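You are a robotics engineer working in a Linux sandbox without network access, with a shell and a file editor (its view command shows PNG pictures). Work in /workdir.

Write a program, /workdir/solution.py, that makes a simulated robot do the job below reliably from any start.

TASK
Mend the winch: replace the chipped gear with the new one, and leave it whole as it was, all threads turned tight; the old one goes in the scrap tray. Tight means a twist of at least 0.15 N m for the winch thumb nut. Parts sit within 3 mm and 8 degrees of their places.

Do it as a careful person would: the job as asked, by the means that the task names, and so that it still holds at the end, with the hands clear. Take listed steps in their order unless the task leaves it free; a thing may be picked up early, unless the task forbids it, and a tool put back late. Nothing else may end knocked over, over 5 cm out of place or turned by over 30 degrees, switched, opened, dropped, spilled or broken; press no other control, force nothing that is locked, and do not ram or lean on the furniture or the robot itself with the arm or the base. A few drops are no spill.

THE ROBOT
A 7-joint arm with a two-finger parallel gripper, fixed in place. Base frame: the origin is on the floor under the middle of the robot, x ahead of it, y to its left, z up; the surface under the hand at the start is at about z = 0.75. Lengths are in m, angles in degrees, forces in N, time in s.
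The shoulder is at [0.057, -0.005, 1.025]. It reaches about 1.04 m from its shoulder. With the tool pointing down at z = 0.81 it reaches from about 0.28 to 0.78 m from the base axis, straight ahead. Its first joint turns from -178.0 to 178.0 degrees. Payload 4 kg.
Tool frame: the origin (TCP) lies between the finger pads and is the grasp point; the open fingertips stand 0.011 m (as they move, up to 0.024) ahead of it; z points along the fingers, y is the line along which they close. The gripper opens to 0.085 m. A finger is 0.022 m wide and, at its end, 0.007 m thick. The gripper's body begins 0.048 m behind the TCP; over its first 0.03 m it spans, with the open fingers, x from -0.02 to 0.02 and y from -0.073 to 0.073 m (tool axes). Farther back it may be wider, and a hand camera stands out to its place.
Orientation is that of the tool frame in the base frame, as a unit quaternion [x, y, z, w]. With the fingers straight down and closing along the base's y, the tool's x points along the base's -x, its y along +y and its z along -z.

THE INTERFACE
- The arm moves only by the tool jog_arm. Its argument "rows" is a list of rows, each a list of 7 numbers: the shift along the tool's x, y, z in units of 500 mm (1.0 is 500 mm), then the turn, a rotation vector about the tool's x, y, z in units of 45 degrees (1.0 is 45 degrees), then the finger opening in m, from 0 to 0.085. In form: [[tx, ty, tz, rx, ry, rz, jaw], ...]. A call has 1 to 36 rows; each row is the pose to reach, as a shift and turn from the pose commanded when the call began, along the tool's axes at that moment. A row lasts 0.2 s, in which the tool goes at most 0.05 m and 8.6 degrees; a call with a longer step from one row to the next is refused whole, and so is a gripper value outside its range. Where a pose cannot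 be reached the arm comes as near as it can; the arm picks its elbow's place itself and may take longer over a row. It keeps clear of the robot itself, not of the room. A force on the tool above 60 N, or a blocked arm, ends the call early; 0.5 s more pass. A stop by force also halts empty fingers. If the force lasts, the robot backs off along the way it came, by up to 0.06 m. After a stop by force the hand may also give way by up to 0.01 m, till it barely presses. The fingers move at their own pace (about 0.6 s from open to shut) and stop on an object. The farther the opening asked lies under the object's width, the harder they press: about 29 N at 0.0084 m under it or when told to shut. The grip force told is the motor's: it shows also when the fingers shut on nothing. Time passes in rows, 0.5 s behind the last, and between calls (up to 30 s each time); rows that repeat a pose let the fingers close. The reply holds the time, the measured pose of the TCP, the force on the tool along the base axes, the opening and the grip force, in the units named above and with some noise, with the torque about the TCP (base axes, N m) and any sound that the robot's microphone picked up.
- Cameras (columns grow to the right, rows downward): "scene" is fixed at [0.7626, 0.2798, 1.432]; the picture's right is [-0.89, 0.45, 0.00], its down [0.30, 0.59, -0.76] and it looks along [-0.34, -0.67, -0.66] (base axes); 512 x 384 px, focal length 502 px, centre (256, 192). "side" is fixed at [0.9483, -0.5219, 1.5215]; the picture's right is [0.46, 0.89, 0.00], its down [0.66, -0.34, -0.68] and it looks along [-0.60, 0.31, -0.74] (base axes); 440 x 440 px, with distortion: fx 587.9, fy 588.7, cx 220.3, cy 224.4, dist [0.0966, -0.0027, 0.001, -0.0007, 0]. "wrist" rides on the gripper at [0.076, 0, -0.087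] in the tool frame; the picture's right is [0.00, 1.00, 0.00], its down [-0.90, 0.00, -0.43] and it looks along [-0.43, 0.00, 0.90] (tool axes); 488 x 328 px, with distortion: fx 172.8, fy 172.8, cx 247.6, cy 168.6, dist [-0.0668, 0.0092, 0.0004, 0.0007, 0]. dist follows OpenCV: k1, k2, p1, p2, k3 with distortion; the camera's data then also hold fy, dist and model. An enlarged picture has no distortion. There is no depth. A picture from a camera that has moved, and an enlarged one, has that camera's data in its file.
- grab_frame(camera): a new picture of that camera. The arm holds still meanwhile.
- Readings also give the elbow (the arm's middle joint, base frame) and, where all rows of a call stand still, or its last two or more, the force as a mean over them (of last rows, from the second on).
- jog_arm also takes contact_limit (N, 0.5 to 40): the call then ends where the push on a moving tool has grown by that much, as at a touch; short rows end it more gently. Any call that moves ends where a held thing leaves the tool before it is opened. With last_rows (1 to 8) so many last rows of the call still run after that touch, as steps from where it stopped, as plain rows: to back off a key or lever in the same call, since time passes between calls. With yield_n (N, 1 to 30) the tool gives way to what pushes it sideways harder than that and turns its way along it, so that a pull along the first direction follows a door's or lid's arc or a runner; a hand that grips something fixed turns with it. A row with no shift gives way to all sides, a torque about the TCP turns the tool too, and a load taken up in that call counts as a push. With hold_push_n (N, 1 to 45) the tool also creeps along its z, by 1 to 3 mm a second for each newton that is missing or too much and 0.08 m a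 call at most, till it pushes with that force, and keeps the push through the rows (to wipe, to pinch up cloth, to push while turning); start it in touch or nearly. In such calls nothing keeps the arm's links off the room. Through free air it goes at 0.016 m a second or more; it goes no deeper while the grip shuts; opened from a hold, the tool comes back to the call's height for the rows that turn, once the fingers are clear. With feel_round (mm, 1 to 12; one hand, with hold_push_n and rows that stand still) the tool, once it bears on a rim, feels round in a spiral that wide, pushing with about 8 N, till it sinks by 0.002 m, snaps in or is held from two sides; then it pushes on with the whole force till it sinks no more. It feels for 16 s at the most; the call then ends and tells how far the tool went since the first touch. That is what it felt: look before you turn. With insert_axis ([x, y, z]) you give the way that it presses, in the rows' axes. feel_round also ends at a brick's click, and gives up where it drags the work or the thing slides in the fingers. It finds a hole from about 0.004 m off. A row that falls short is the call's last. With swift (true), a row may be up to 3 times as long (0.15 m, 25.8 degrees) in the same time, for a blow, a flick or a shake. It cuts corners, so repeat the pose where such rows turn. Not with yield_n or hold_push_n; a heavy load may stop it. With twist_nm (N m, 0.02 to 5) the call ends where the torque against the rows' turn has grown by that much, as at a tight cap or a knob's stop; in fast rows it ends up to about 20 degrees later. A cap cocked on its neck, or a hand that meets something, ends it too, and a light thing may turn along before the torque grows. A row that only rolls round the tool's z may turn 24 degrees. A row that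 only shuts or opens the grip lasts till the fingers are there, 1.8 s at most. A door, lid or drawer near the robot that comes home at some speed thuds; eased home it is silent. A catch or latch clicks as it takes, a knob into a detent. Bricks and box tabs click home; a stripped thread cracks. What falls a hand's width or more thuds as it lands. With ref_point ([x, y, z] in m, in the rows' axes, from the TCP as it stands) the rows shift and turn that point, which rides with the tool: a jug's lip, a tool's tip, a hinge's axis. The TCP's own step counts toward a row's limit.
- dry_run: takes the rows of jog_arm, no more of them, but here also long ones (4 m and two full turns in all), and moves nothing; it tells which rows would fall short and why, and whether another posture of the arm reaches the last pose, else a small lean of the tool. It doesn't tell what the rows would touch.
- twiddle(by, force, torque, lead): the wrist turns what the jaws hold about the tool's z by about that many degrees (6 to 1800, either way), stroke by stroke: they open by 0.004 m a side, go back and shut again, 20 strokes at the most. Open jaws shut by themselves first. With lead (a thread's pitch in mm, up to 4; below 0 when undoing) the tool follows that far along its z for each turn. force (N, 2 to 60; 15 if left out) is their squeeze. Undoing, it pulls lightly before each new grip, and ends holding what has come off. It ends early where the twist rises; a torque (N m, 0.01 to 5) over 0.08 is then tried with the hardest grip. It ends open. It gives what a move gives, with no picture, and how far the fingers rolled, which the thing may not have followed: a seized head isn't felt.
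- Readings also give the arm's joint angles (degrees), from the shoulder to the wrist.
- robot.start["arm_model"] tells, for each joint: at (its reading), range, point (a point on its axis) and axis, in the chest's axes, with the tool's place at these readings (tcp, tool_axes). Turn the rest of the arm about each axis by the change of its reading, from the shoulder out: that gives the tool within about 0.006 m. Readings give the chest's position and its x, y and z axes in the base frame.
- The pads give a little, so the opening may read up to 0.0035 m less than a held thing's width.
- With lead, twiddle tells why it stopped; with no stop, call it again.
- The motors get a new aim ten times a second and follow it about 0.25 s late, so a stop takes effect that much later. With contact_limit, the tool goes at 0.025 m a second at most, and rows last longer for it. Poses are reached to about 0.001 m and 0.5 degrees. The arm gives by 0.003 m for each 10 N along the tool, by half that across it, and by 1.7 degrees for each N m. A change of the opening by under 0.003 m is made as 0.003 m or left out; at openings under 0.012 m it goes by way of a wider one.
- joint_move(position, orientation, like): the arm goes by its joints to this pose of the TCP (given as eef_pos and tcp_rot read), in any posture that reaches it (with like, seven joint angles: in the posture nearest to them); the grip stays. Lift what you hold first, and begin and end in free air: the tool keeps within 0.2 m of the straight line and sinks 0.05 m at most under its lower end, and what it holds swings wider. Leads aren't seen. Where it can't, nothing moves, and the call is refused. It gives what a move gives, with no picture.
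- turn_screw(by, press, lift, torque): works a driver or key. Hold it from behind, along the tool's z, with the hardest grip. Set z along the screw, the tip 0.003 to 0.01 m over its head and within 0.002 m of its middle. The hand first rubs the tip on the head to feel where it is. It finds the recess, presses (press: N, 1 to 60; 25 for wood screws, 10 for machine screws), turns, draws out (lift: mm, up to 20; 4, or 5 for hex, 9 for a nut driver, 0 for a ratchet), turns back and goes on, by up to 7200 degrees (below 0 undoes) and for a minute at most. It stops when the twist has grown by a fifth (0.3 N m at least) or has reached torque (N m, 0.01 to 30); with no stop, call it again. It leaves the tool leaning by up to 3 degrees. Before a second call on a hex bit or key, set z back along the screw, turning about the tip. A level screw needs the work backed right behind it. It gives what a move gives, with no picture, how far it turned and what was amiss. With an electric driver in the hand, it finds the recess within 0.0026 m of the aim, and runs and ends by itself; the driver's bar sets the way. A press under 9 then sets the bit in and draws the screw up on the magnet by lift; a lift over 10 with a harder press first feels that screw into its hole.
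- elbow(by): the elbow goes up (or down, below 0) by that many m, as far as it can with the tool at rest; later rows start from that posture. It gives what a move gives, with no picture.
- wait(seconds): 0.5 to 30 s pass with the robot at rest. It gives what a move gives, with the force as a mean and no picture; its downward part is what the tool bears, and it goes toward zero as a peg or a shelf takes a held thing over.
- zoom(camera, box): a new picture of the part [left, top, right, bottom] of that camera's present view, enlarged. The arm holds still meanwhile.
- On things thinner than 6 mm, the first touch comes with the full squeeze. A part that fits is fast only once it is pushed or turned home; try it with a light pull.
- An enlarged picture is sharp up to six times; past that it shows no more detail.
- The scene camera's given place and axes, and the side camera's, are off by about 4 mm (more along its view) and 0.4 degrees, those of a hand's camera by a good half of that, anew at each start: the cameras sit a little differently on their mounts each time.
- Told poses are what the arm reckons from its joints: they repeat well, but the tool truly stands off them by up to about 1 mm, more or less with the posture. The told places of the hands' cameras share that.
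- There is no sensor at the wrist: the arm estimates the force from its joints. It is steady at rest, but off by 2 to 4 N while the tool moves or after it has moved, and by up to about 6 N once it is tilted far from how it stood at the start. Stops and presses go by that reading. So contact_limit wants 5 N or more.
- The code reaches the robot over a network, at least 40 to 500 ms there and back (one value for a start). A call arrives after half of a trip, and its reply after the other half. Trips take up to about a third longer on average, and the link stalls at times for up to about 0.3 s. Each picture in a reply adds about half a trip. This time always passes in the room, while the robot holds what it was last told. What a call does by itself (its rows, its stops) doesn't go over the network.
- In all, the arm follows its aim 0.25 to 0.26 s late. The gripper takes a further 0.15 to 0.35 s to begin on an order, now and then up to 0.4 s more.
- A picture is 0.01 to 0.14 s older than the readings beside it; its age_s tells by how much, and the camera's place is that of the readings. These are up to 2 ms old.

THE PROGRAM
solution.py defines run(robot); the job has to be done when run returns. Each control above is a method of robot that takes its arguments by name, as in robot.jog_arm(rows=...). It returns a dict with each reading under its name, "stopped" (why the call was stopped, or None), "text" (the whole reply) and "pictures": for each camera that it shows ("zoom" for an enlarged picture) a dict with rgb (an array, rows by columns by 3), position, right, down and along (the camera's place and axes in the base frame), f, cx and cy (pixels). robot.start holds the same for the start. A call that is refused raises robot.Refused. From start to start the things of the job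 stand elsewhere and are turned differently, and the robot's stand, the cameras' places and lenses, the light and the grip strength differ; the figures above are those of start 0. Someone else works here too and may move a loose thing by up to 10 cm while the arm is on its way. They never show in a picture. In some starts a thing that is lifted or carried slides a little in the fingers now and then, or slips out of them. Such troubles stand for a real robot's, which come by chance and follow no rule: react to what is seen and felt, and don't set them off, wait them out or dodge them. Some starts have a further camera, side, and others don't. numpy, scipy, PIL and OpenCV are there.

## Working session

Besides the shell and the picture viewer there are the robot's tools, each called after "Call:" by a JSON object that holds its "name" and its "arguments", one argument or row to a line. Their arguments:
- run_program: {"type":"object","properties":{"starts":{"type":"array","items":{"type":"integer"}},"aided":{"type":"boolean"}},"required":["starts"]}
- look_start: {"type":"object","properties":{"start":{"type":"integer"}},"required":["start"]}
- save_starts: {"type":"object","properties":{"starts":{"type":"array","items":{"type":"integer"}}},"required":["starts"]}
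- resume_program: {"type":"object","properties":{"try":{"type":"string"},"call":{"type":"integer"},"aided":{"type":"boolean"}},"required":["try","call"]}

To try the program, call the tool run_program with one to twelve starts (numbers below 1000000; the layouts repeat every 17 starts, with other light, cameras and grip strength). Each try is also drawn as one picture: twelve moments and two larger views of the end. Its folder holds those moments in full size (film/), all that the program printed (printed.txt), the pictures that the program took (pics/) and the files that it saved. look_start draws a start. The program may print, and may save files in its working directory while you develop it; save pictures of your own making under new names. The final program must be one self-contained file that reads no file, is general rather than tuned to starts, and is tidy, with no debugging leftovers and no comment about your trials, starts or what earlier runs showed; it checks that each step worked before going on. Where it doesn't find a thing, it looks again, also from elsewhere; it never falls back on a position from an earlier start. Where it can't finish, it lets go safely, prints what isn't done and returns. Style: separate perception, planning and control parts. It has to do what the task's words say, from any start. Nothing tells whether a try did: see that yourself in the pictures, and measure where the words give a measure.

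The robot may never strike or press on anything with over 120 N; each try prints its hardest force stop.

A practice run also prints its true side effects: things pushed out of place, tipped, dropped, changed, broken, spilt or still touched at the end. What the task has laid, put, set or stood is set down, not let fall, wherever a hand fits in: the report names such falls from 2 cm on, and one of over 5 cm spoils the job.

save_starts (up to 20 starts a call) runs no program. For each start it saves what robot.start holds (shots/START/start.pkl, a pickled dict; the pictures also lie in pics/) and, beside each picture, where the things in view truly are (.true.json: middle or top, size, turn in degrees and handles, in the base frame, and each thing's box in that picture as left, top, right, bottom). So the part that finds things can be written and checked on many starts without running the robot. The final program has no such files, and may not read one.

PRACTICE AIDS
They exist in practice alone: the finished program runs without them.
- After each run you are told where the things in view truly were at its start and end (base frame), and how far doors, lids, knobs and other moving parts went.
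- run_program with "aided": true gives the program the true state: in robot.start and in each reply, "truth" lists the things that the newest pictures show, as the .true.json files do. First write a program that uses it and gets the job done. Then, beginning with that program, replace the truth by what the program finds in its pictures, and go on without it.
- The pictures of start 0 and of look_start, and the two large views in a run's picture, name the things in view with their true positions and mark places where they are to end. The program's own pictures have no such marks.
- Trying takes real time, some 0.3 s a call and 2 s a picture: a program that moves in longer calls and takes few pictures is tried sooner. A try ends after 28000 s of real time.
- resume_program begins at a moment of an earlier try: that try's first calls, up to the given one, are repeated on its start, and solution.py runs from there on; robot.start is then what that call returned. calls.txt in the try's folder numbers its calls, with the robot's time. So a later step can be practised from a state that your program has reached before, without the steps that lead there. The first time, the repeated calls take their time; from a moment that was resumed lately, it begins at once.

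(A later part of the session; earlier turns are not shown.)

```bash
cd /workdir && ls && wc -l dev/src/*.py && cat dev/build.sh && cat dev/src/d_planning.py
```

```text
dev
pics
runs
shots
solution.py
start0
v
  222 dev/src/a_geometry.py
   92 dev/src/b_things.py
  475 dev/src/c_perception.py
  315 dev/src/d_planning.py
  558 dev/src/e_control.py
   98 dev/src/z_footer.py
 1760 total
#!/bin/bash
cd /workdir/dev/src
cat a_*.py b_*.py c_*.py d_*.py e_*.py > ../main.py
if [ "$1" = clean ]; then cp ../main.py /workdir/solution.py; else (cat ../main.py; sed "s/__CFG__/dict($1)/" z_footer.py) > /workdir/solution.py; fi
python3 -m pyflakes ../main.py 2>/dev/null; python3 -c "import ast;ast.parse(open('/workdir/solution.py').read())"

# ======================================================================================= planning

FREE_HEIGHT = 116.0  # the empty hand travels this far over the bench
LOOK_HEIGHT = 145.0  # of the TCP, for a close look at the bench
CARRY_HEIGHT = 36.0  # a part is carried low, but over anything loose that may have been moved
CLUTTER_HEIGHT = 110.0  # taken for everything on the bench that is not known
SHOULDER = np.array([57.0, -3.0, 1025.0])
UPPER_ARM, FOREARM, HAND_LENGTH = 421.0, 314.0, 310.0
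REACH = (280.0, 722.0)  # from the shoulder to the wrist
WRIST_RANGE = 150.0
LEANS = np.vstack([lattice([0], np.arange(-60, 43, 6), [0]), lattice([-46, 46], [0], [0])])  # that the bench allows


def wrist_angle(hand):
    """About what the last joint reads at a pose of the hand."""
    return wrap(hand.yaw - bearing(hand.p))


def reachable(points, hand):
    """At which of the points the arm can hold the TCP, with the hand turned as it is."""
    wrists = points + HAND_LENGTH * hand.R[:, 2] - SHOULDER
    distances = np.linalg.norm(wrists, axis=-1)
    droop = np.arccos(np.clip((distances ** 2 + FOREARM ** 2 - UPPER_ARM ** 2) / (2 * distances * FOREARM), -1, 1))
    slope = np.arcsin(wrists[..., 2] / distances) - droop
    outward = unit(wrists * [1, 1, 0]) @ hand.R[:, 2]
    bend = np.degrees(np.arccos(-np.cos(slope) * outward - np.sin(slope) * hand.R[2, 2]))
    return ((REACH[0] < distances) & (distances < REACH[1]) & (bend < 110)
            & (np.abs(wrap(hand.yaw - bearing(points.T))) <= WRIST_RANGE - 0.35 * hand.tilt))


def within_reach(points, spare=0.0):
    """The nearest points at the same heights that the upright hand can get to."""
    offsets = points + UP * HAND_LENGTH - SHOULDER
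    distances = np.linalg.norm(offsets[..., :2], axis=-1, keepdims=True)
    wanted = np.clip(distances, REACH[0] + spare, np.sqrt(REACH[1] ** 2 - offsets[..., 2:] ** 2) - spare)
    return points + offsets * [1, 1, 0] * (wanted / distances - 1)


def route(start, target, step, wrist=None):
    """Poses on the way to a target, near enough for one to be taken in each row. The hand turns the
    way round that keeps the wrist within its range."""
    shift, lean = target.p - start.p, target.lean - start.lean
    turn = (wrap(bearing(target.p) - bearing(start.p)) + wrist_angle(target)
            - (wrist_angle(start) if wrist is None else wrist))
    count = int(max(np.linalg.norm(shift) / step, (abs(turn) + np.linalg.norm(lean)) / 7.5)) + 1
    return [Pose.upright(start.p + share * shift, start.yaw + share * turn) * Pose.turned(*(start.lean + share * lean))
            for share in np.arange(1, count + 1) / count]


class Bench:
    """What is known to be where."""

    CELL, HALF = 2.0, 360.0

    def __init__(self):
        self.z = BENCH_Z
        self.winch, self.tray = Thing("winch", FRAME), Thing("scrap tray", TRAY)
        self.motor = Thing("motor pinion", MOTOR, (MOTOR_X, DECK_Z))
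        self.nuts = [Thing(f"{which} thumb nut", NUT, (x, NUT_Z), STUD_TIP_Z, NUT_HOLDS, 3.0)
                     for which, x in zip(("first", "second"), STUDS_X)]
        self.bar = Thing("bridge bar", BAR, (0, BAR_Z), STUD_TIP_Z, BAR_HOLDS, 1.7)
        self.drum = Thing("drum gear", DRUM, (DRUM_X, DECK_Z), SHAFT_TIP_Z, DRUM_HOLDS, 18.0)
        self.old, self.new = (Thing(name, GEAR, (GEAR_X, DECK_Z), SHAFT_TIP_Z, GEAR_HOLDS, 20.0)
                              for name in ("chipped gear", "new gear"))
        self.loose = [self.tray, self.new, self.old, self.drum, self.bar, *self.nuts]
        self.held = None
        self.origin, self.clutter = None, np.zeros((int(2 * self.HALF / self.CELL),) * 2, bool)

    def seat(self, part):
        return self.winch.pose * part.seat

    def set_whole_winch(self, pose):
        self.winch.pose, self.winch.lost, self.z, self.origin = pose, False, pose.p[2], pose.p[:2] - self.HALF
        for part in (self.motor, self.old, self.drum, self.bar, *self.nuts):
            part.pose, part.lost, part.mounted = self.seat(part), False, True

    def place(self, part, pose):
        """Notes where a part was found: on its pin, upright on the bench, or some other way."""
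        on_winch = self.seat(part).inv() * pose
        part.mounted = bool(np.linalg.norm(on_winch.p[:2]) < 2.5 and on_winch.tilt < 5
                            and -3 < on_winch.p[2] < part.pin_z - part.seat.p[2]
                            and (part.shape is not BAR or abs(on_winch.yaw) < 2))
        if part.mounted:
            pose = Pose.upright(pose.p, pose.yaw)
        elif pose.tilt < 8 and abs(pose.p[2] - self.z) < 2.5:
            pose = Pose.upright(pose.p, pose.yaw).at_height(self.z)
        part.pose, part.lost = pose, False

    def stands_on_bench(self, part):
        return part.pose.tilt < 0.1 and abs(part.pose.p[2] - self.z) < 1

    def in_tray(self, part):
        corners = (self.tray.pose.inv() * part.pose)(part.shape.corners)
        return (np.abs(corners[:, :2]) < TRAY.corners[:, :2].max(0)).all() and corners[:, 2].min() < TRAY_FLOOR + 3

    def solids(self, *but):
        return [(thing.shape, thing.pose) for thing in (self.winch, self.motor, *self.loose)
                if not thing.lost and thing is not self.held and thing not in but]

    def cells(self, points):
        """The map's cell under each point, as an index."""
        cells = np.clip(np.round((points[..., :2] - self.origin) / self.CELL), 0, len(self.clutter) - 1).astype(int)
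        return cells[..., 0], cells[..., 1]

    def heights(self, *but):
        """How high the known things stand over each cell of the map."""
        heights = np.zeros(self.clutter.shape, np.float32)
        slabs = [pose(slab.corners) for shape, pose in self.solids(*but) for slab in shape.slabs]
        for corners in sorted(slabs, key=lambda corners: corners[:, 2].max()):
            hull = cv2.convexHull(np.column_stack(self.cells(corners)[::-1]).astype(np.int32))
            cv2.fillConvexPoly(heights, hull, float(corners[:, 2].max() - self.z))
        return heights

    def relief(self, *but):
        return np.maximum(self.heights(*but), self.clutter * CLUTTER_HEIGHT)

    def map_clutter(self, views):
        """Marks all that is neither bare bench nor a known thing, the bench's edge included."""
        known = ndimage.binary_dilation(self.heights() > 0, iterations=9)
        cells = np.moveaxis(np.indices(known.shape), 0, -1)
        points = np.dstack([self.origin + cells * self.CELL, np.full(known.shape, self.z)])
        sample = np.vstack([trace(rectangle(168 + gap, 72 + gap), 0, 8)[0] for gap in (60, 110, 160)])
        free = known | bare_bench(views, points, self.winch.pose(sample))
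        free = ndimage.binary_opening(~ndimage.binary_opening(~free, np.ones((2, 2))), iterations=4)
        regions = ndimage.label(free)[0]
        self.clutter = regions != regions[self.cells(self.winch.pose.p)]

    def keep_off(self, point):
        """Marks the bench around a point as taken."""
        self.clutter[self.cells(point + lattice(span(20, 1), span(20, 1), [0]))] = True


class Room:
    """Tells how much room there is, sideways, around points over the bench."""

    LEVEL = 2.0

    def __init__(self, bench, relief):
        self.bench = bench
        self.gaps = np.stack([self.distances(relief > level)
                              for level in np.arange(0, CLUTTER_HEIGHT + 3, self.LEVEL)])

    def distances(self, taken):
        return np.minimum(cv2.distanceTransform((~taken).astype(np.uint8), cv2.DIST_L2, 5), 99) * self.bench.CELL

    def gap(self, points):
        """The least gap over the last axis of the points."""
        levels = np.clip((points[..., 2] - self.bench.z - 1) // self.LEVEL, 0, len(self.gaps) - 1).astype(int)
        return self.gaps[(levels, *self.bench.cells(points))].min(-1)


def plan_crossing(bench, start, target, points, least):
    """Waypoints to over a pose, as low as points that ride with the hand allow, given how far above
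    the bench they must keep. A leaning hand straightens up for the way."""
    straight = [Pose.upright(within_reach(pose.at_height(bench.z + 160).p), pose.yaw)
                for pose in (start, target) if pose.tilt > 8]
    stops = [pose.at_height(0) for pose in (start, *straight, target)]
    swept = np.vstack([pose(points) for one, other in zip(stops, stops[1:]) for pose in (one, *route(one, other, 10))])
    ground = np.maximum(ndimage.maximum_filter(bench.relief(), 9) + 8, least)
    height = bench.z + (ground[bench.cells(swept)] - swept[:, 2]).max()
    return [pose.at_height(height) for pose in stops[int(start.p[2] > height - 2):]]


def work_yaw(winch):
    """The hand's yaw for work on the winch: along it, the way round that suits the wrist."""
    return min((winch.yaw, winch.yaw + 180), key=lambda yaw: abs(wrist_angle(Pose.upright(winch.p, yaw))))


class Grasp:
    """A pose of the hand and the width on which it closes there. A part can be fitted from a
    working grasp."""

    def __init__(self, hand, width, working):
        self.hand, self.width, self.working = hand, width, working


def tried_before(part, hand):
    return sum(np.linalg.norm(hand.p - other.p) < 6 and np.linalg.norm(turn_vector(hand.R.T @ other.R)) < 25
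               for other in part.grasps_tried)


def working_grasps(bench, part):
    """(merit, grasp) for taking a part that stands on the bench from straight above."""
    winch, width, room = bench.winch.pose, part.holds[0].width, Room(bench, bench.relief(part))
    for turn in (0, 180) if part.shape is BAR else range(0, 360, 15):
        hand = Pose.upright(part.pose(UP * part.grip_z), (part.pose.yaw if part.shape is BAR else work_yaw(winch)) + turn)
        at_seat = Pose.upright(winch.p, winch.yaw + turn if part.shape is BAR else work_yaw(winch))
        gap = room.gap(hand(hand_skin(width)))
        if gap > 3 and reachable(hand.p, hand) and abs(wrist_angle(at_seat)) < WRIST_RANGE + 15:
            turning = abs(wrist_angle(hand) - wrist_angle(at_seat)) + 0.3 * abs(wrist_angle(at_seat))
            yield min(gap, 15) - 0.05 * turning - 8 * tried_before(part, hand), Grasp(hand, width, True)


def righting_lean(shape, axis):
    """The lean of the hand that brings a part's axis nearest to upright, and the tilt that is left.
    Where that would only let it fall back over, the lean that lays it on its side."""
    tilts = np.degrees(np.arccos(np.clip(turn_matrix(LEANS)[:, 2] @ axis, -1, 1)))
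    wanted = 0 if tilts.min() < 62 else shape.resting_tilts[-2]
    best = np.argmin(np.abs(tilts - wanted) + 0.05 * np.linalg.norm(LEANS, axis=1))
    return Pose.turned(*LEANS[best]), tilts[best]


def hand_turns(part, hold):
    """The ways in which the hand may be turned for a hold, with its lean kept within bounds."""
    up = part.pose.R[2]
    spins = (0, 180) if part.shape is BAR else bearing(up) + np.arange(0, 360, 15)
    for spin, pitch in lattice(spins, np.arange(-180, 180, 10)):
        hand = Pose(R=part.pose.R) * Pose.turned(x=90 * hold.edgewise) * Pose.turned(z=spin) * Pose.turned(y=pitch)
        if hand.tilt < 62 and hand.lean[1] < 44:
            yield hand


def any_grasps(bench, part):
    """(merit, grasp) for taking a part however it lies; the best can set it down nearly upright.
    The hand shuns clutter, but may feel its way in over it, since most of that is low."""
    room, clutter = Room(bench, bench.heights(part)), ndimage.binary_dilation(bench.clutter, iterations=3)
    for hold in part.holds:
        skin, tip = hand_skin(hold.width), fingertip_depth(hold.width)
        on_pad = lattice(span(8, 2), [0], (2, 3.5, 5, 7, 9, 12))
        cover = np.minimum(np.minimum(on_pad[:, 2], PAD_HALF_WIDTH - np.abs(on_pad[:, 0])), 6) - 0.1 * np.abs(on_pad[:, 0])
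        along = span(30, 15) if part.shape is BAR else [0]
        for hand, x in itertools.product(hand_turns(part, hold), along):
            places = part.pose(hold.middle + [x, 0, 0]) - hand(on_pad - UP * tip)
            tips = places[:, None] + hand(skin[skin[:, 2] < 0])
            fine = ((places[:, 2] + hand(skin)[:, 2].min() > bench.z + 1.2) & reachable(places, hand)
                    & reachable(places + 30 * hand.R[:, 2] + 90 * UP, hand)
                    & (part.pose.inv()(tips)[..., 2].min(1) > hold.floor))
            if not fine.any():
                continue
            points = places[fine, None] + hand(skin)
            gaps = np.minimum(room.gap(points), room.gap(points + 15 * hand.R[:, 2]))
            depths = (clutter[bench.cells(points)] * np.maximum(bench.z + CLUTTER_HEIGHT - points[..., 2], 0)).max(1)
            merits = 5 * cover[fine] + 4 * np.minimum(gaps, 8) - depths - 1000 * (gaps < 1.5)
            best = Pose(places[fine][merits.argmax()], hand.R)
            tilt = righting_lean(part.shape, hand.R.T @ part.pose.R[:, 2])[1]
            yield (merits.max() - tilt - 0.15 * hand.tilt - 0.3 * abs(hand.lean[0]) - 0.2 * abs(x)
                   - 40 * tried_before(part, best)), Grasp(best, hold.width, False)


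def plan_grasp(bench, part):
    """The best grasp for a part, a working one if there is any; None if the hand cannot get at it."""
    if part.mounted:
        hand = Pose.upright(part.pose(UP * part.grip_z), work_yaw(bench.winch.pose))
        return Grasp(hand, part.holds[0].width, True)
    choices = list(working_grasps(bench, part)) if bench.stands_on_bench(part) else []
    choices = choices or [choice for choice in any_grasps(bench, part) if choice[0] > -500]
    return max(choices, key=lambda choice: choice[0])[1] if choices else None


def load_skin(part):
    """Points on the hand and on the part that it holds."""
    return np.vstack([hand_skin(part.width), part.grip(part.shape.skin), part.grip(part.shape.corners)])


def plan_parking(bench, start):
    """The hand's pose for setting the held part down as upright as it can: a short way off, clear of
    everything, far from the bench's edge and with room to take it again. None if there is none."""
    room, part = Room(bench, bench.relief()), bench.held
    lean, tilt = righting_lean(part.shape, part.grip.R[:, 2])
    spots = bench.winch.pose(lattice(span(280, 10), span(280, 10), [0]))
    in_reach = level_distance(spots, within_reach(spots + UP * LOOK_HEIGHT, 5 if lean.tilt < 8 else 35)) < 1
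    spots = spots[in_reach & (room.gap(spots[:, None]) > 20)]
    margins = room.distances(bench.clutter)[bench.cells(spots)]
    costs = 0.15 * level_distance(spots, start.p) + 0.35 * np.maximum(130 - margins, 0)
    skin, foot, choices = hand_skin(part.width), part.grip(part.shape.skin[::2]), []
    for turn in range(-180, 180, 30):
        hand = (Pose.turned(z=start.yaw + turn) * lean).at_height(-lean(load_skin(part))[:, 2].min())
        able = reachable(spots + hand.p, hand) & reachable(spots + hand.p + 90 * UP, hand)
        able = np.flatnonzero(able)[np.argsort(costs[able])[:500]]
        points = hand(skin)
        gaps = np.minimum(room.gap(spots[able, None] + hand(foot) * [1, 1, 0]), 30 if tilt < 10 else 70)
        hand_gaps = np.minimum(room.gap(spots[able, None] + points[points[:, 2] < CLUTTER_HEIGHT]), 20)
        turning = np.abs(wrap(hand.yaw - bearing(spots[able].T)) - wrist_angle(start))
        merits = gaps + hand_gaps - costs[able] - 0.12 * turning
        choices += [(merit, hand.moved(spot)) for merit, spot, gap
                    in zip(merits, spots[able], np.minimum(gaps, hand_gaps)) if gap >= 8]
    return max(choices, key=lambda choice: choice[0])[1] if choices else None


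def meshing_turn(gear, first_tooth, teeth, driver):
    """The least turn of a gear that brings a gap to the facing tooth of the pinion that drives it."""
    toward = bearing(gear.p - driver.p)
    tooth = wrap(driver.yaw - toward, 360 / PINION_TEETH)
    wanted = toward + 180 - tooth * PINION_TEETH / teeth + 180 / teeth
    return wrap(wanted - gear.yaw - first_tooth, 360 / teeth)


def plan_seating(bench, start):
    """The hand's pose that puts the held part on its seat."""
    part, grip, seat = bench.held, bench.held.grip, bench.seat(bench.held)
    if part.shape is NUT:
        wrist = np.clip(wrist_angle(start), -WRIST_RANGE, WRIST_RANGE)
        seat = Pose.upright(seat.p, bearing(seat.p) + wrist + grip.yaw)
    elif part.shape is not BAR:
        seat = Pose.upright(seat.p, work_yaw(bench.winch.pose) + grip.yaw)
        mesh = (WHEEL_FIRST_TOOTH, WHEEL_TEETH, bench.motor.pose) if part.shape is GEAR else (0, DRUM_TEETH, bench.new.pose)
        seat = seat.moved(turn=UP * meshing_turn(seat, *mesh))
    return seat * grip.inv()


def likely_places(bench, thing, views):
    """Where the views suggest that a lost thing may be, the likeliest place first."""
    last = (thing.pose or bench.winch.pose).p
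    costs = [(level_distance(place, last) + 150 * bench.clutter[bench.cells(place)] - 25 * count, place)
             for place, count in sightings(views, thing.shape, bench.z, bench.solids())
             if level_distance(place, within_reach(place)) < 200]
    return [place for cost, place in sorted(costs, key=lambda item: item[0]) if cost < 450]


def views_all_round(centre, offset=-20.0):
    """Four poses of the hand, a quarter turn apart, from which the camera looks down at a point."""
    centre = within_reach(centre, 20)
    return [Pose.upright(centre, bearing(centre) + turn) * Pose([offset, 0, 0]) for turn in (-135, -45, 45, 135)]
```

```bash
cd /workdir && cat dev/src/e_control.py | head -420
```

```text
# ======================================================================================== control

class Trouble(Exception):
    """A step has not worked. It may be tried again after a fresh look."""


class Arm:
    """Moves the hand. Every move is reckoned from the measured pose."""

    FLIP = np.array([1.0, -1.0, -1.0])  # between the hand's axes and the tool's
    ROWS = 22  # in one call; they turn the hand by less than half a turn

    def __init__(self, robot):
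        self.robot, self.reading = robot, robot.start
        self.jaw = min(self.opening, 85.0)
        self.load_width = None

    @property
    def pose(self):
        axes = Rotation.from_quat(self.reading["tcp_rot"]).as_matrix() * self.FLIP
        return Pose(np.array(self.reading["eef_pos"]) * 1000, axes)

    @property
    def opening(self):
        return self.reading["opening"] * 1000

    @property
    def wrist(self):
        joint = self.reading["joint angles"][6]
        return joint + wrap(wrist_angle(self.pose) - joint)

    def _jog(self, steps, **options):
        """Runs (shift, turn) steps given in the hand's axes. True if nothing stopped them."""
        rows = [[*(self.FLIP * shift / 500).tolist(), *(self.FLIP * turn / 45).tolist(), self.jaw / 1000]
                for shift, turn in steps]
        self.reading = self.robot.jog_arm(rows=rows, **options)
        stopped = self.reading["stopped"] or ""
        if self.load_width and (self.opening < self.load_width / 2 or "left the tool" in stopped):
            self.load_width = None
            raise Trouble("the part has slipped out of the fingers")
        return not stopped

    def _glide(self, targets, step, **options):
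        """Goes through the targets, with a row's rest at each so that no corner is cut."""
        path = route(self.pose, targets[0], step, self.wrist)
        for corner, target in zip(targets, targets[1:]):
            path += [corner, *route(corner, target, step)]
        for first in range(0, len(path), self.ROWS):
            poses = [self.pose.inv() * pose for pose in path[first:first + self.ROWS]]
            if not self._jog([(pose.p, turn_vector(pose.R)) for pose in poses], **options):
                return False
        return True

    def go(self, *targets, step=40.0):
        if not self._glide(targets, step):
            raise Trouble(f"the arm was stopped: {self.reading['stopped']}")
        if np.linalg.norm(self.pose.p - targets[-1].p) > 20:
            raise Trouble("the arm cannot get there")

    def settle(self, target, point=(0, 0, 0), tries=6):
        """Corrects the pose till a point of the hand is as near its place as it gets."""
        for enough in np.linspace(0.8, 0.3, 6)[:tries][::-1]:
            here = self.pose
            error = target(point) - here(point)
            if np.abs(turn_vector(here.R.T @ target.R)).max() > 0.6:
                self.go(target, step=15)
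            elif np.linalg.norm(error[:2]) > enough or abs(error[2]) > 1:
                self.go(here.moved(error), step=15)
            else:
                return
        if np.linalg.norm(self.pose.p - target.p) > 3:
            raise Trouble("the arm cannot reach the pose")

    def feel(self, shift, limit, step=5.0, sure=0.0):
        """Shifts the hand unless it meets something. A stop with more than sure to go has to repeat
        itself to count. Gives the distance that is left."""
        way, goal, left = unit(shift), self.pose.p + shift, np.inf
        while not self._glide([self.pose.moved(way * ((goal - self.pose.p) @ way))], step, contact_limit=limit):
            before, left = left, (goal - self.pose.p) @ way
            if left < sure or before - left < 0.7:
                return left
        return 0.0

    def feel_to(self, height, limit, **options):
        return self.feel(UP * (height - self.pose.p[2]), limit, **options)

    def press(self, height, beyond=9.0):
        """Lowers the hand till it bears on something. Gives how far above a height that is."""
        self.feel_to(height - beyond, 7, step=2, sure=beyond + 1.2)
        return self.pose.p[2] - height

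    def nudge(self, rise):
        """Asks for a short move up or down, so that the arm's give limits the force. Gives how far
        the hand has followed."""
        before = self.pose
        self.go(before.moved(UP * rise), step=2)
        return self.pose.p[2] - before.p[2]

    def feel_for_hole(self):
        """Feels round with a part that bears on the tip of its pin, and lets it sink."""
        self._jog([(0 * UP, 0 * UP)] * 2, hold_push_n=6, feel_round=2.5)

    def set_jaw(self, opening):
        self.jaw, self.load_width = opening, None
        self._jog([(0 * UP, 0 * UP)])

    def roll(self, angle, jaw, step=23.0, **options):
        """Sets the fingers, then turns the hand about its own axis."""
        angles = np.linspace(0, angle, int(abs(angle) / step) + 2)
        self.jaw = jaw
        return self._jog([(0 * UP, UP * angle) for angle in angles], **options)

    def twist_tight(self, torque):
        """Turns a nut home with the wrist. True once it resists with the torque."""
        self.reading = self.robot.twiddle(by=240, force=30, torque=torque, lead=THREAD_PITCH)
        self.jaw = min(self.opening, 85.0)
        return "rose to the torque" in (self.reading["stopped"] or "")


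class Lookout:
    """Takes the hand camera about, and keeps what is known of the bench up to date."""

    VANTAGES = [(0, 0, 210), (170, 0, 260), (-170, 0, 260), (0, 130, 300), (0, -130, 300)]

    def __init__(self, robot, arm, bench):
        self.robot, self.arm, self.bench = robot, arm, bench
        self.camera = HandCamera(robot, arm)

    def look(self, points=None, margin=10):
        """A view from the hand, in which the held part counts as being in the way."""
        view, part = self.camera.look(points, margin), self.bench.held
        if part:
            view.blockers.append((part.shape, view.hand * part.grip))
        return view

    def look_round(self, centre, points=None, offset=-20.0):
        """Views from four sides, with the hand empty and at a height where it is free."""
        hands, views = views_all_round(centre, offset), []
        self.arm.jaw = 85
        for hand in hands if self.arm.wrist < 0 else hands[::-1]:
            self.arm.go(hand)
            views.append(self.look(points))
        return views

    def sight_winch(self):
        """A rough pose of the winch, from the fixed cameras or from wherever the hand has to go."""
        def rounds():
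            yield [View(picture) for picture in self.robot.start["pictures"].values()]
            start = self.arm.pose
            for swing in (0, -40, -80, 40, 80):
                self.arm.go(Pose.turned(z=bearing(start.p) + swing) * Pose([500, 0, BENCH_Z + 330]))
                yield [self.look(), View(self.robot.grab_frame(camera="scene")["pictures"]["scene"])]

        for views in rounds():
            match, pose = max(map(find_whole_winch, views), key=lambda item: item[0])
            if match > 0.3:
                self.arm.go(views_all_round(pose(UP * 210))[0])
                match, pose = find_whole_winch(self.look())
                if match > 0.4:
                    return pose
        raise Trouble("the winch is nowhere to be seen")

    def find_winch(self):
        """Finds the winch, calibrates the hand camera on it and feels how high it stands."""
        winch = self.sight_winch()
        views = [view for height in (270, 135) for view in self.look_round(winch(UP * height), winch(WHOLE_WINCH.corners))]
        winch, share = self.camera.calibrate(views, winch)
        if share < 0.45:
            raise Trouble("the winch does not show clearly")
        touching = Pose.upright(winch(UP * (NUT_Z + fingertip_depth(0))), work_yaw(winch))
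        self.arm.jaw = 0
        self.arm.go(touching.moved(UP * 45))
        self.arm.settle(touching.moved(UP * 10))
        error = self.arm.press(touching.p[2], 14)
        self.arm.go(touching.moved(UP * 45))
        if abs(error) > 9:
            raise Trouble("the fingers did not meet the bar where it was seen")
        self.camera.raise_by(error)
        self.bench.set_whole_winch(winch.moved(UP * error))

    def survey(self):
        """Checks that the loose things are where they were, seeks those that are not, and maps the
        free parts of the bench."""
        bench = self.bench
        views = self.look_round(bench.winch.pose(self.VANTAGES[0]))
        for thing in bench.loose:
            if not thing.lost and not thing.mounted:
                thing.lost = colour_score(views, thing.shape, bench.solids(thing), thing.pose.p[2])(thing.pose) < 0.5
        for thing in bench.loose:
            if thing.lost:
                self.search(thing, views)
        bench.map_clutter(views)

    def search(self, thing, views):
        """Seeks a lost thing in the views, and then from farther vantages."""
        tried = []
        for vantage in self.VANTAGES:
            views = views or self.look_round(self.bench.winch.pose(vantage))
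            if thing is self.bench.tray and self.spot_tray(views):
                return
            for place in [] if thing is self.bench.tray else likely_places(self.bench, thing, views)[:3]:
                if all(level_distance(place, other) > 15 for other in tried):
                    tried.append(place)
                    if self.inspect(thing, place):
                        return
            views = None
        raise Trouble(f"the {thing.name} is nowhere to be seen")

    def spot_tray(self, views):
        """Finds the scrap tray in the views. True if it shows."""
        bench = self.bench
        bench.tray.lost = True
        match, pose = find_tray(views, likely_places(bench, bench.tray, views), bench.z, bench.solids())
        if match > 0.55:
            bench.tray.pose, bench.tray.lost = pose, False
        return not bench.tray.lost

    def inspect(self, part, place):
        """Looks closely at a place from all round. True if the part is there, however it lies."""
        bench, half = self.bench, part.shape.radius + 30
        for _ in range(2):
            space = place + lattice([-half, half], [-half, half], [0, 30])
            views = self.look_round(np.r_[place[:2], bench.z + LOOK_HEIGHT], space, 15)
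            pose, match, share = find_lying(views, part.shape, place, bench.solids(part), bench.z)
            aim, place = place, pose(part.shape.middle)
            if match < 0.4 or level_distance(aim, place) < 25:
                break
        part.lost = match < 0.5 or match + share < 1.15
        if not part.lost:
            bench.place(part, pose)
        return not part.lost

    def locate(self, part):
        """Measures a part from over the place where it is thought to be."""
        if part.pose.tilt < 1:
            view = self.look(part.pose(part.shape.corners), 12)
            reach = (2, 2, 0) if part.mounted else (7, 7, 0)
            pose, share = pinpoint(view, part.shape, part.pose, self.bench.solids(part), STANDING, reach)
            if share > 0.6:
                return self.bench.place(part, pose)
        if not self.inspect(part, part.pose(part.shape.middle)):
            raise Trouble(f"the {part.name} is not where it was")

    def tell_gears_apart(self, gear):
        """Makes sure, from over it, that a gear on the bench is the one that it is taken for."""
        bench, view = self.bench, self.look(gear.pose(GEAR.corners))
        found = bench.old if scarred_share(view, gear.pose, bench.solids(gear)) > 0.1 else bench.new
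        if found is not gear:
            bench.place(found, gear.pose)
            raise Trouble(f"what was taken for the {gear.name} is the {found.name}")

    def remeasure(self, fixture):
        """Measures the winch, or its motor's pinion, anew if it shows clearly."""
        view = self.look(fixture.pose(fixture.shape.corners))
        slack = STANDING if fixture is self.bench.motor else NEARLY_KNOWN
        pose, share = pinpoint(view, fixture.shape, fixture.pose, self.bench.solids(fixture), slack, (2, 2, 0))
        if share > 0.5:
            fixture.pose = pose

    def height_on_pin(self, part):
        """How far above its seat a part stands, seen from over it; None if it does not show there."""
        seat = self.bench.seat(part)
        view = self.look(seat(part.shape.corners), 16)
        pose, share = pinpoint(view, part.shape, seat.moved(UP * 3), self.bench.solids(part), ON_A_PIN, (0, 0, 6))
        return pose.p[2] - seat.p[2] if share > 0.5 else None

    def check_grip(self):
        """Measures how the held part sits in the fingers now."""
        part = self.bench.held
        view = self.camera.look((self.arm.pose * part.grip)(part.shape.corners), 10)
        grip, share = measure_grip(view, part.shape, part.grip)
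        if share < 0.45:
            raise Trouble(f"the {part.name} does not show clearly in the fingers")
        part.grip = grip


class Job:
    """The repair, step by step."""

    TRIES = 6
    STROKE = 2 * WRIST_RANGE
    TIGHT = 0.2  # N m, a third more than is asked for

    def __init__(self, robot):
        self.robot, self.arm, self.bench = robot, Arm(robot), Bench()
        self.eyes = Lookout(robot, self.arm, self.bench)

    def steps(self):
        bench = self.bench
        return [("find the winch", self.eyes.find_winch), ("look over the bench", self.eyes.survey),
                *((f"take off the {part.name}", self.park, part) for part in (*bench.nuts, bench.bar, bench.drum)),
                ("put the chipped gear in the scrap tray", self.scrap, bench.old),
                *((f"fit the {part.name}", self.fit, part) for part in (bench.new, bench.drum, bench.bar)),
                *((f"screw the {nut.name} on tight", self.screw_on, nut) for nut in bench.nuts),
                ("check that the chipped gear is still in the tray", self.check_scrap)]

    def run(self):
        steps = self.steps()
        while steps and self.attempt(*steps[0]):
            steps.pop(0)
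        try:
            self.free_the_hand()
        except (Trouble, self.robot.Refused) as trouble:
            print(f"Trouble while taking the hand clear: {trouble}")
        print("Not done: " + "; ".join(step[0] for step in steps) if steps else "The winch is mended.")

    def attempt(self, name, action, *parts):
        """Does a step. After any trouble the hand is freed and the step's part is sought afresh."""
        for tries in range(self.TRIES):
            try:
                if tries:
                    self.free_the_hand()
                    for part in parts:
                        part.lost = True
                    if not self.bench.winch.lost:
                        self.eyes.survey()
                action(*parts)
                print(f"Done: {name}")
                return True
            except (Trouble, self.robot.Refused) as trouble:
                print(f"Trouble while trying to {name}: {trouble}")
        return False

    def free_the_hand(self):
        """Sets down what is still held and takes the hand clear."""
        part = self.bench.held
        if part and self.arm.load_width:
            self.set_aside()
        elif part:
            self.let_go()
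            part.lost = True
        self.retreat()

    # ------------------------------------------------------------------------------- getting about

    def retreat(self):
        """Draws the empty hand back along its fingers, and up to where it is free."""
        hand = self.arm.pose
        free = self.bench.z + FREE_HEIGHT + fingertip_depth(0)
        if hand.p[2] < free - 2 or hand.tilt > 8:
            back = hand * Pose(UP * np.clip(free - hand.p[2], 0, 30))
            top = back.at_height(max(free, back.p[2]))
            self.arm.go(back, top, Pose.upright(within_reach(top.p), top.yaw), step=25)

    def hover(self, hand):
        """Takes the empty hand to over a pose."""
        self.arm.go(*plan_crossing(self.bench, self.arm.pose, hand, hand_skin(0), FREE_HEIGHT))

    def carry(self, hand):
        """Takes the held part to a pose of the hand, no higher than need be."""
        self.arm.go(*plan_crossing(self.bench, self.arm.pose, hand, load_skin(self.bench.held), CARRY_HEIGHT), hand, step=28)

    # ------------------------------------------------------------------------- taking and leaving

    def choose_grasp(self, part):
        grasp = plan_grasp(self.bench, part)
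        if grasp is None:
            raise Trouble(f"the fingers cannot get at the {part.name}")
        self.arm.jaw = grasp.width + JAW_CLEARANCE
        return grasp

    def take(self, part):
        """Gets a part into a working grasp. One that lies over, or awkwardly, is first stood up."""
        for _ in range(self.TRIES):
            grasp = self.choose_grasp(part)
            if part.pose.tilt < 1:
                over = grasp.hand.at_height(self.bench.z + LOOK_HEIGHT)
                self.hover(Pose.upright(within_reach(over.p), over.yaw))
                self.eyes.locate(part)
                if part.shape is GEAR and self.bench.stands_on_bench(part):
                    self.eyes.tell_gears_apart(part)
                grasp = self.choose_grasp(part)
            self.close_on(part, grasp)
            if grasp.working:
                return
            self.draw_out(30)
            self.set_aside()
        raise Trouble(f"the {part.name} does not stay upright")

    def close_on(self, part, grasp):
        """Grips a part. One that is on the winch is unscrewed, or drawn most of the way up its pin."""
        bench, arm, hand = self.bench, self.arm, grasp.hand
        part.grasps_tried.append(hand)
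        ahead = hand * Pose(UP * 30)
        self.hover(ahead)
        arm.settle(ahead.at_height(arm.pose.p[2]), tries=3)
        if arm.feel_to(ahead.p[2], 9) > 1 or arm.feel(hand(UP * 3) - arm.pose.p, 9) > 1:
            raise Trouble(f"something is in the way of the fingers at the {part.name}")
        arm.settle(hand)
        if part.shape is NUT and part.mounted:
            self.unscrew(part, hand.p)
        else:
            arm.set_jaw(0)
        if not 0.75 * grasp.width - 1.5 < arm.opening < grasp.width + 3.5:
            arm.set_jaw(grasp.width + JAW_CLEARANCE)
            raise Trouble(f"the fingers did not close on the {part.name}")
        grip = (arm.pose if grasp.working else hand).inv() * part.pose
        part.grip = Pose.upright(grip.p * [1, 0, 1], grip.yaw) if grasp.working else grip
        bench.held, part.width, arm.load_width = part, grasp.width, arm.opening
        if part.mounted and part.shape is not NUT:
            self.draw_out(max(bench.z + part.pin_z - 6 - part.pose.p[2], 1))

    def draw_out(self, rise):
        """Lifts the held part gently; if it is caught, it is left where it was."""
        part, height = self.bench.held, self.arm.pose.p[2]
        if self.arm.feel(UP * rise, 16) > 2:
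            self.arm.press(height, 0)
            self.let_go()
            raise Trouble(f"the {part.name} is caught")

    def let_go(self):
        part, self.bench.held = self.bench.held, None
        self.bench.place(part, self.arm.pose * part.grip)
        self.arm.set_jaw(part.width + JAW_CLEARANCE)

    def put_down(self, hand, floor):
        """From over a pose of the hand, lowers the held part onto a floor, lets go and looks at it."""
        arm, part = self.arm, self.bench.held
        if arm.feel_to(hand.p[2] + 8, 9) > 0 or abs(arm.press(hand.p[2])) > 8:
```

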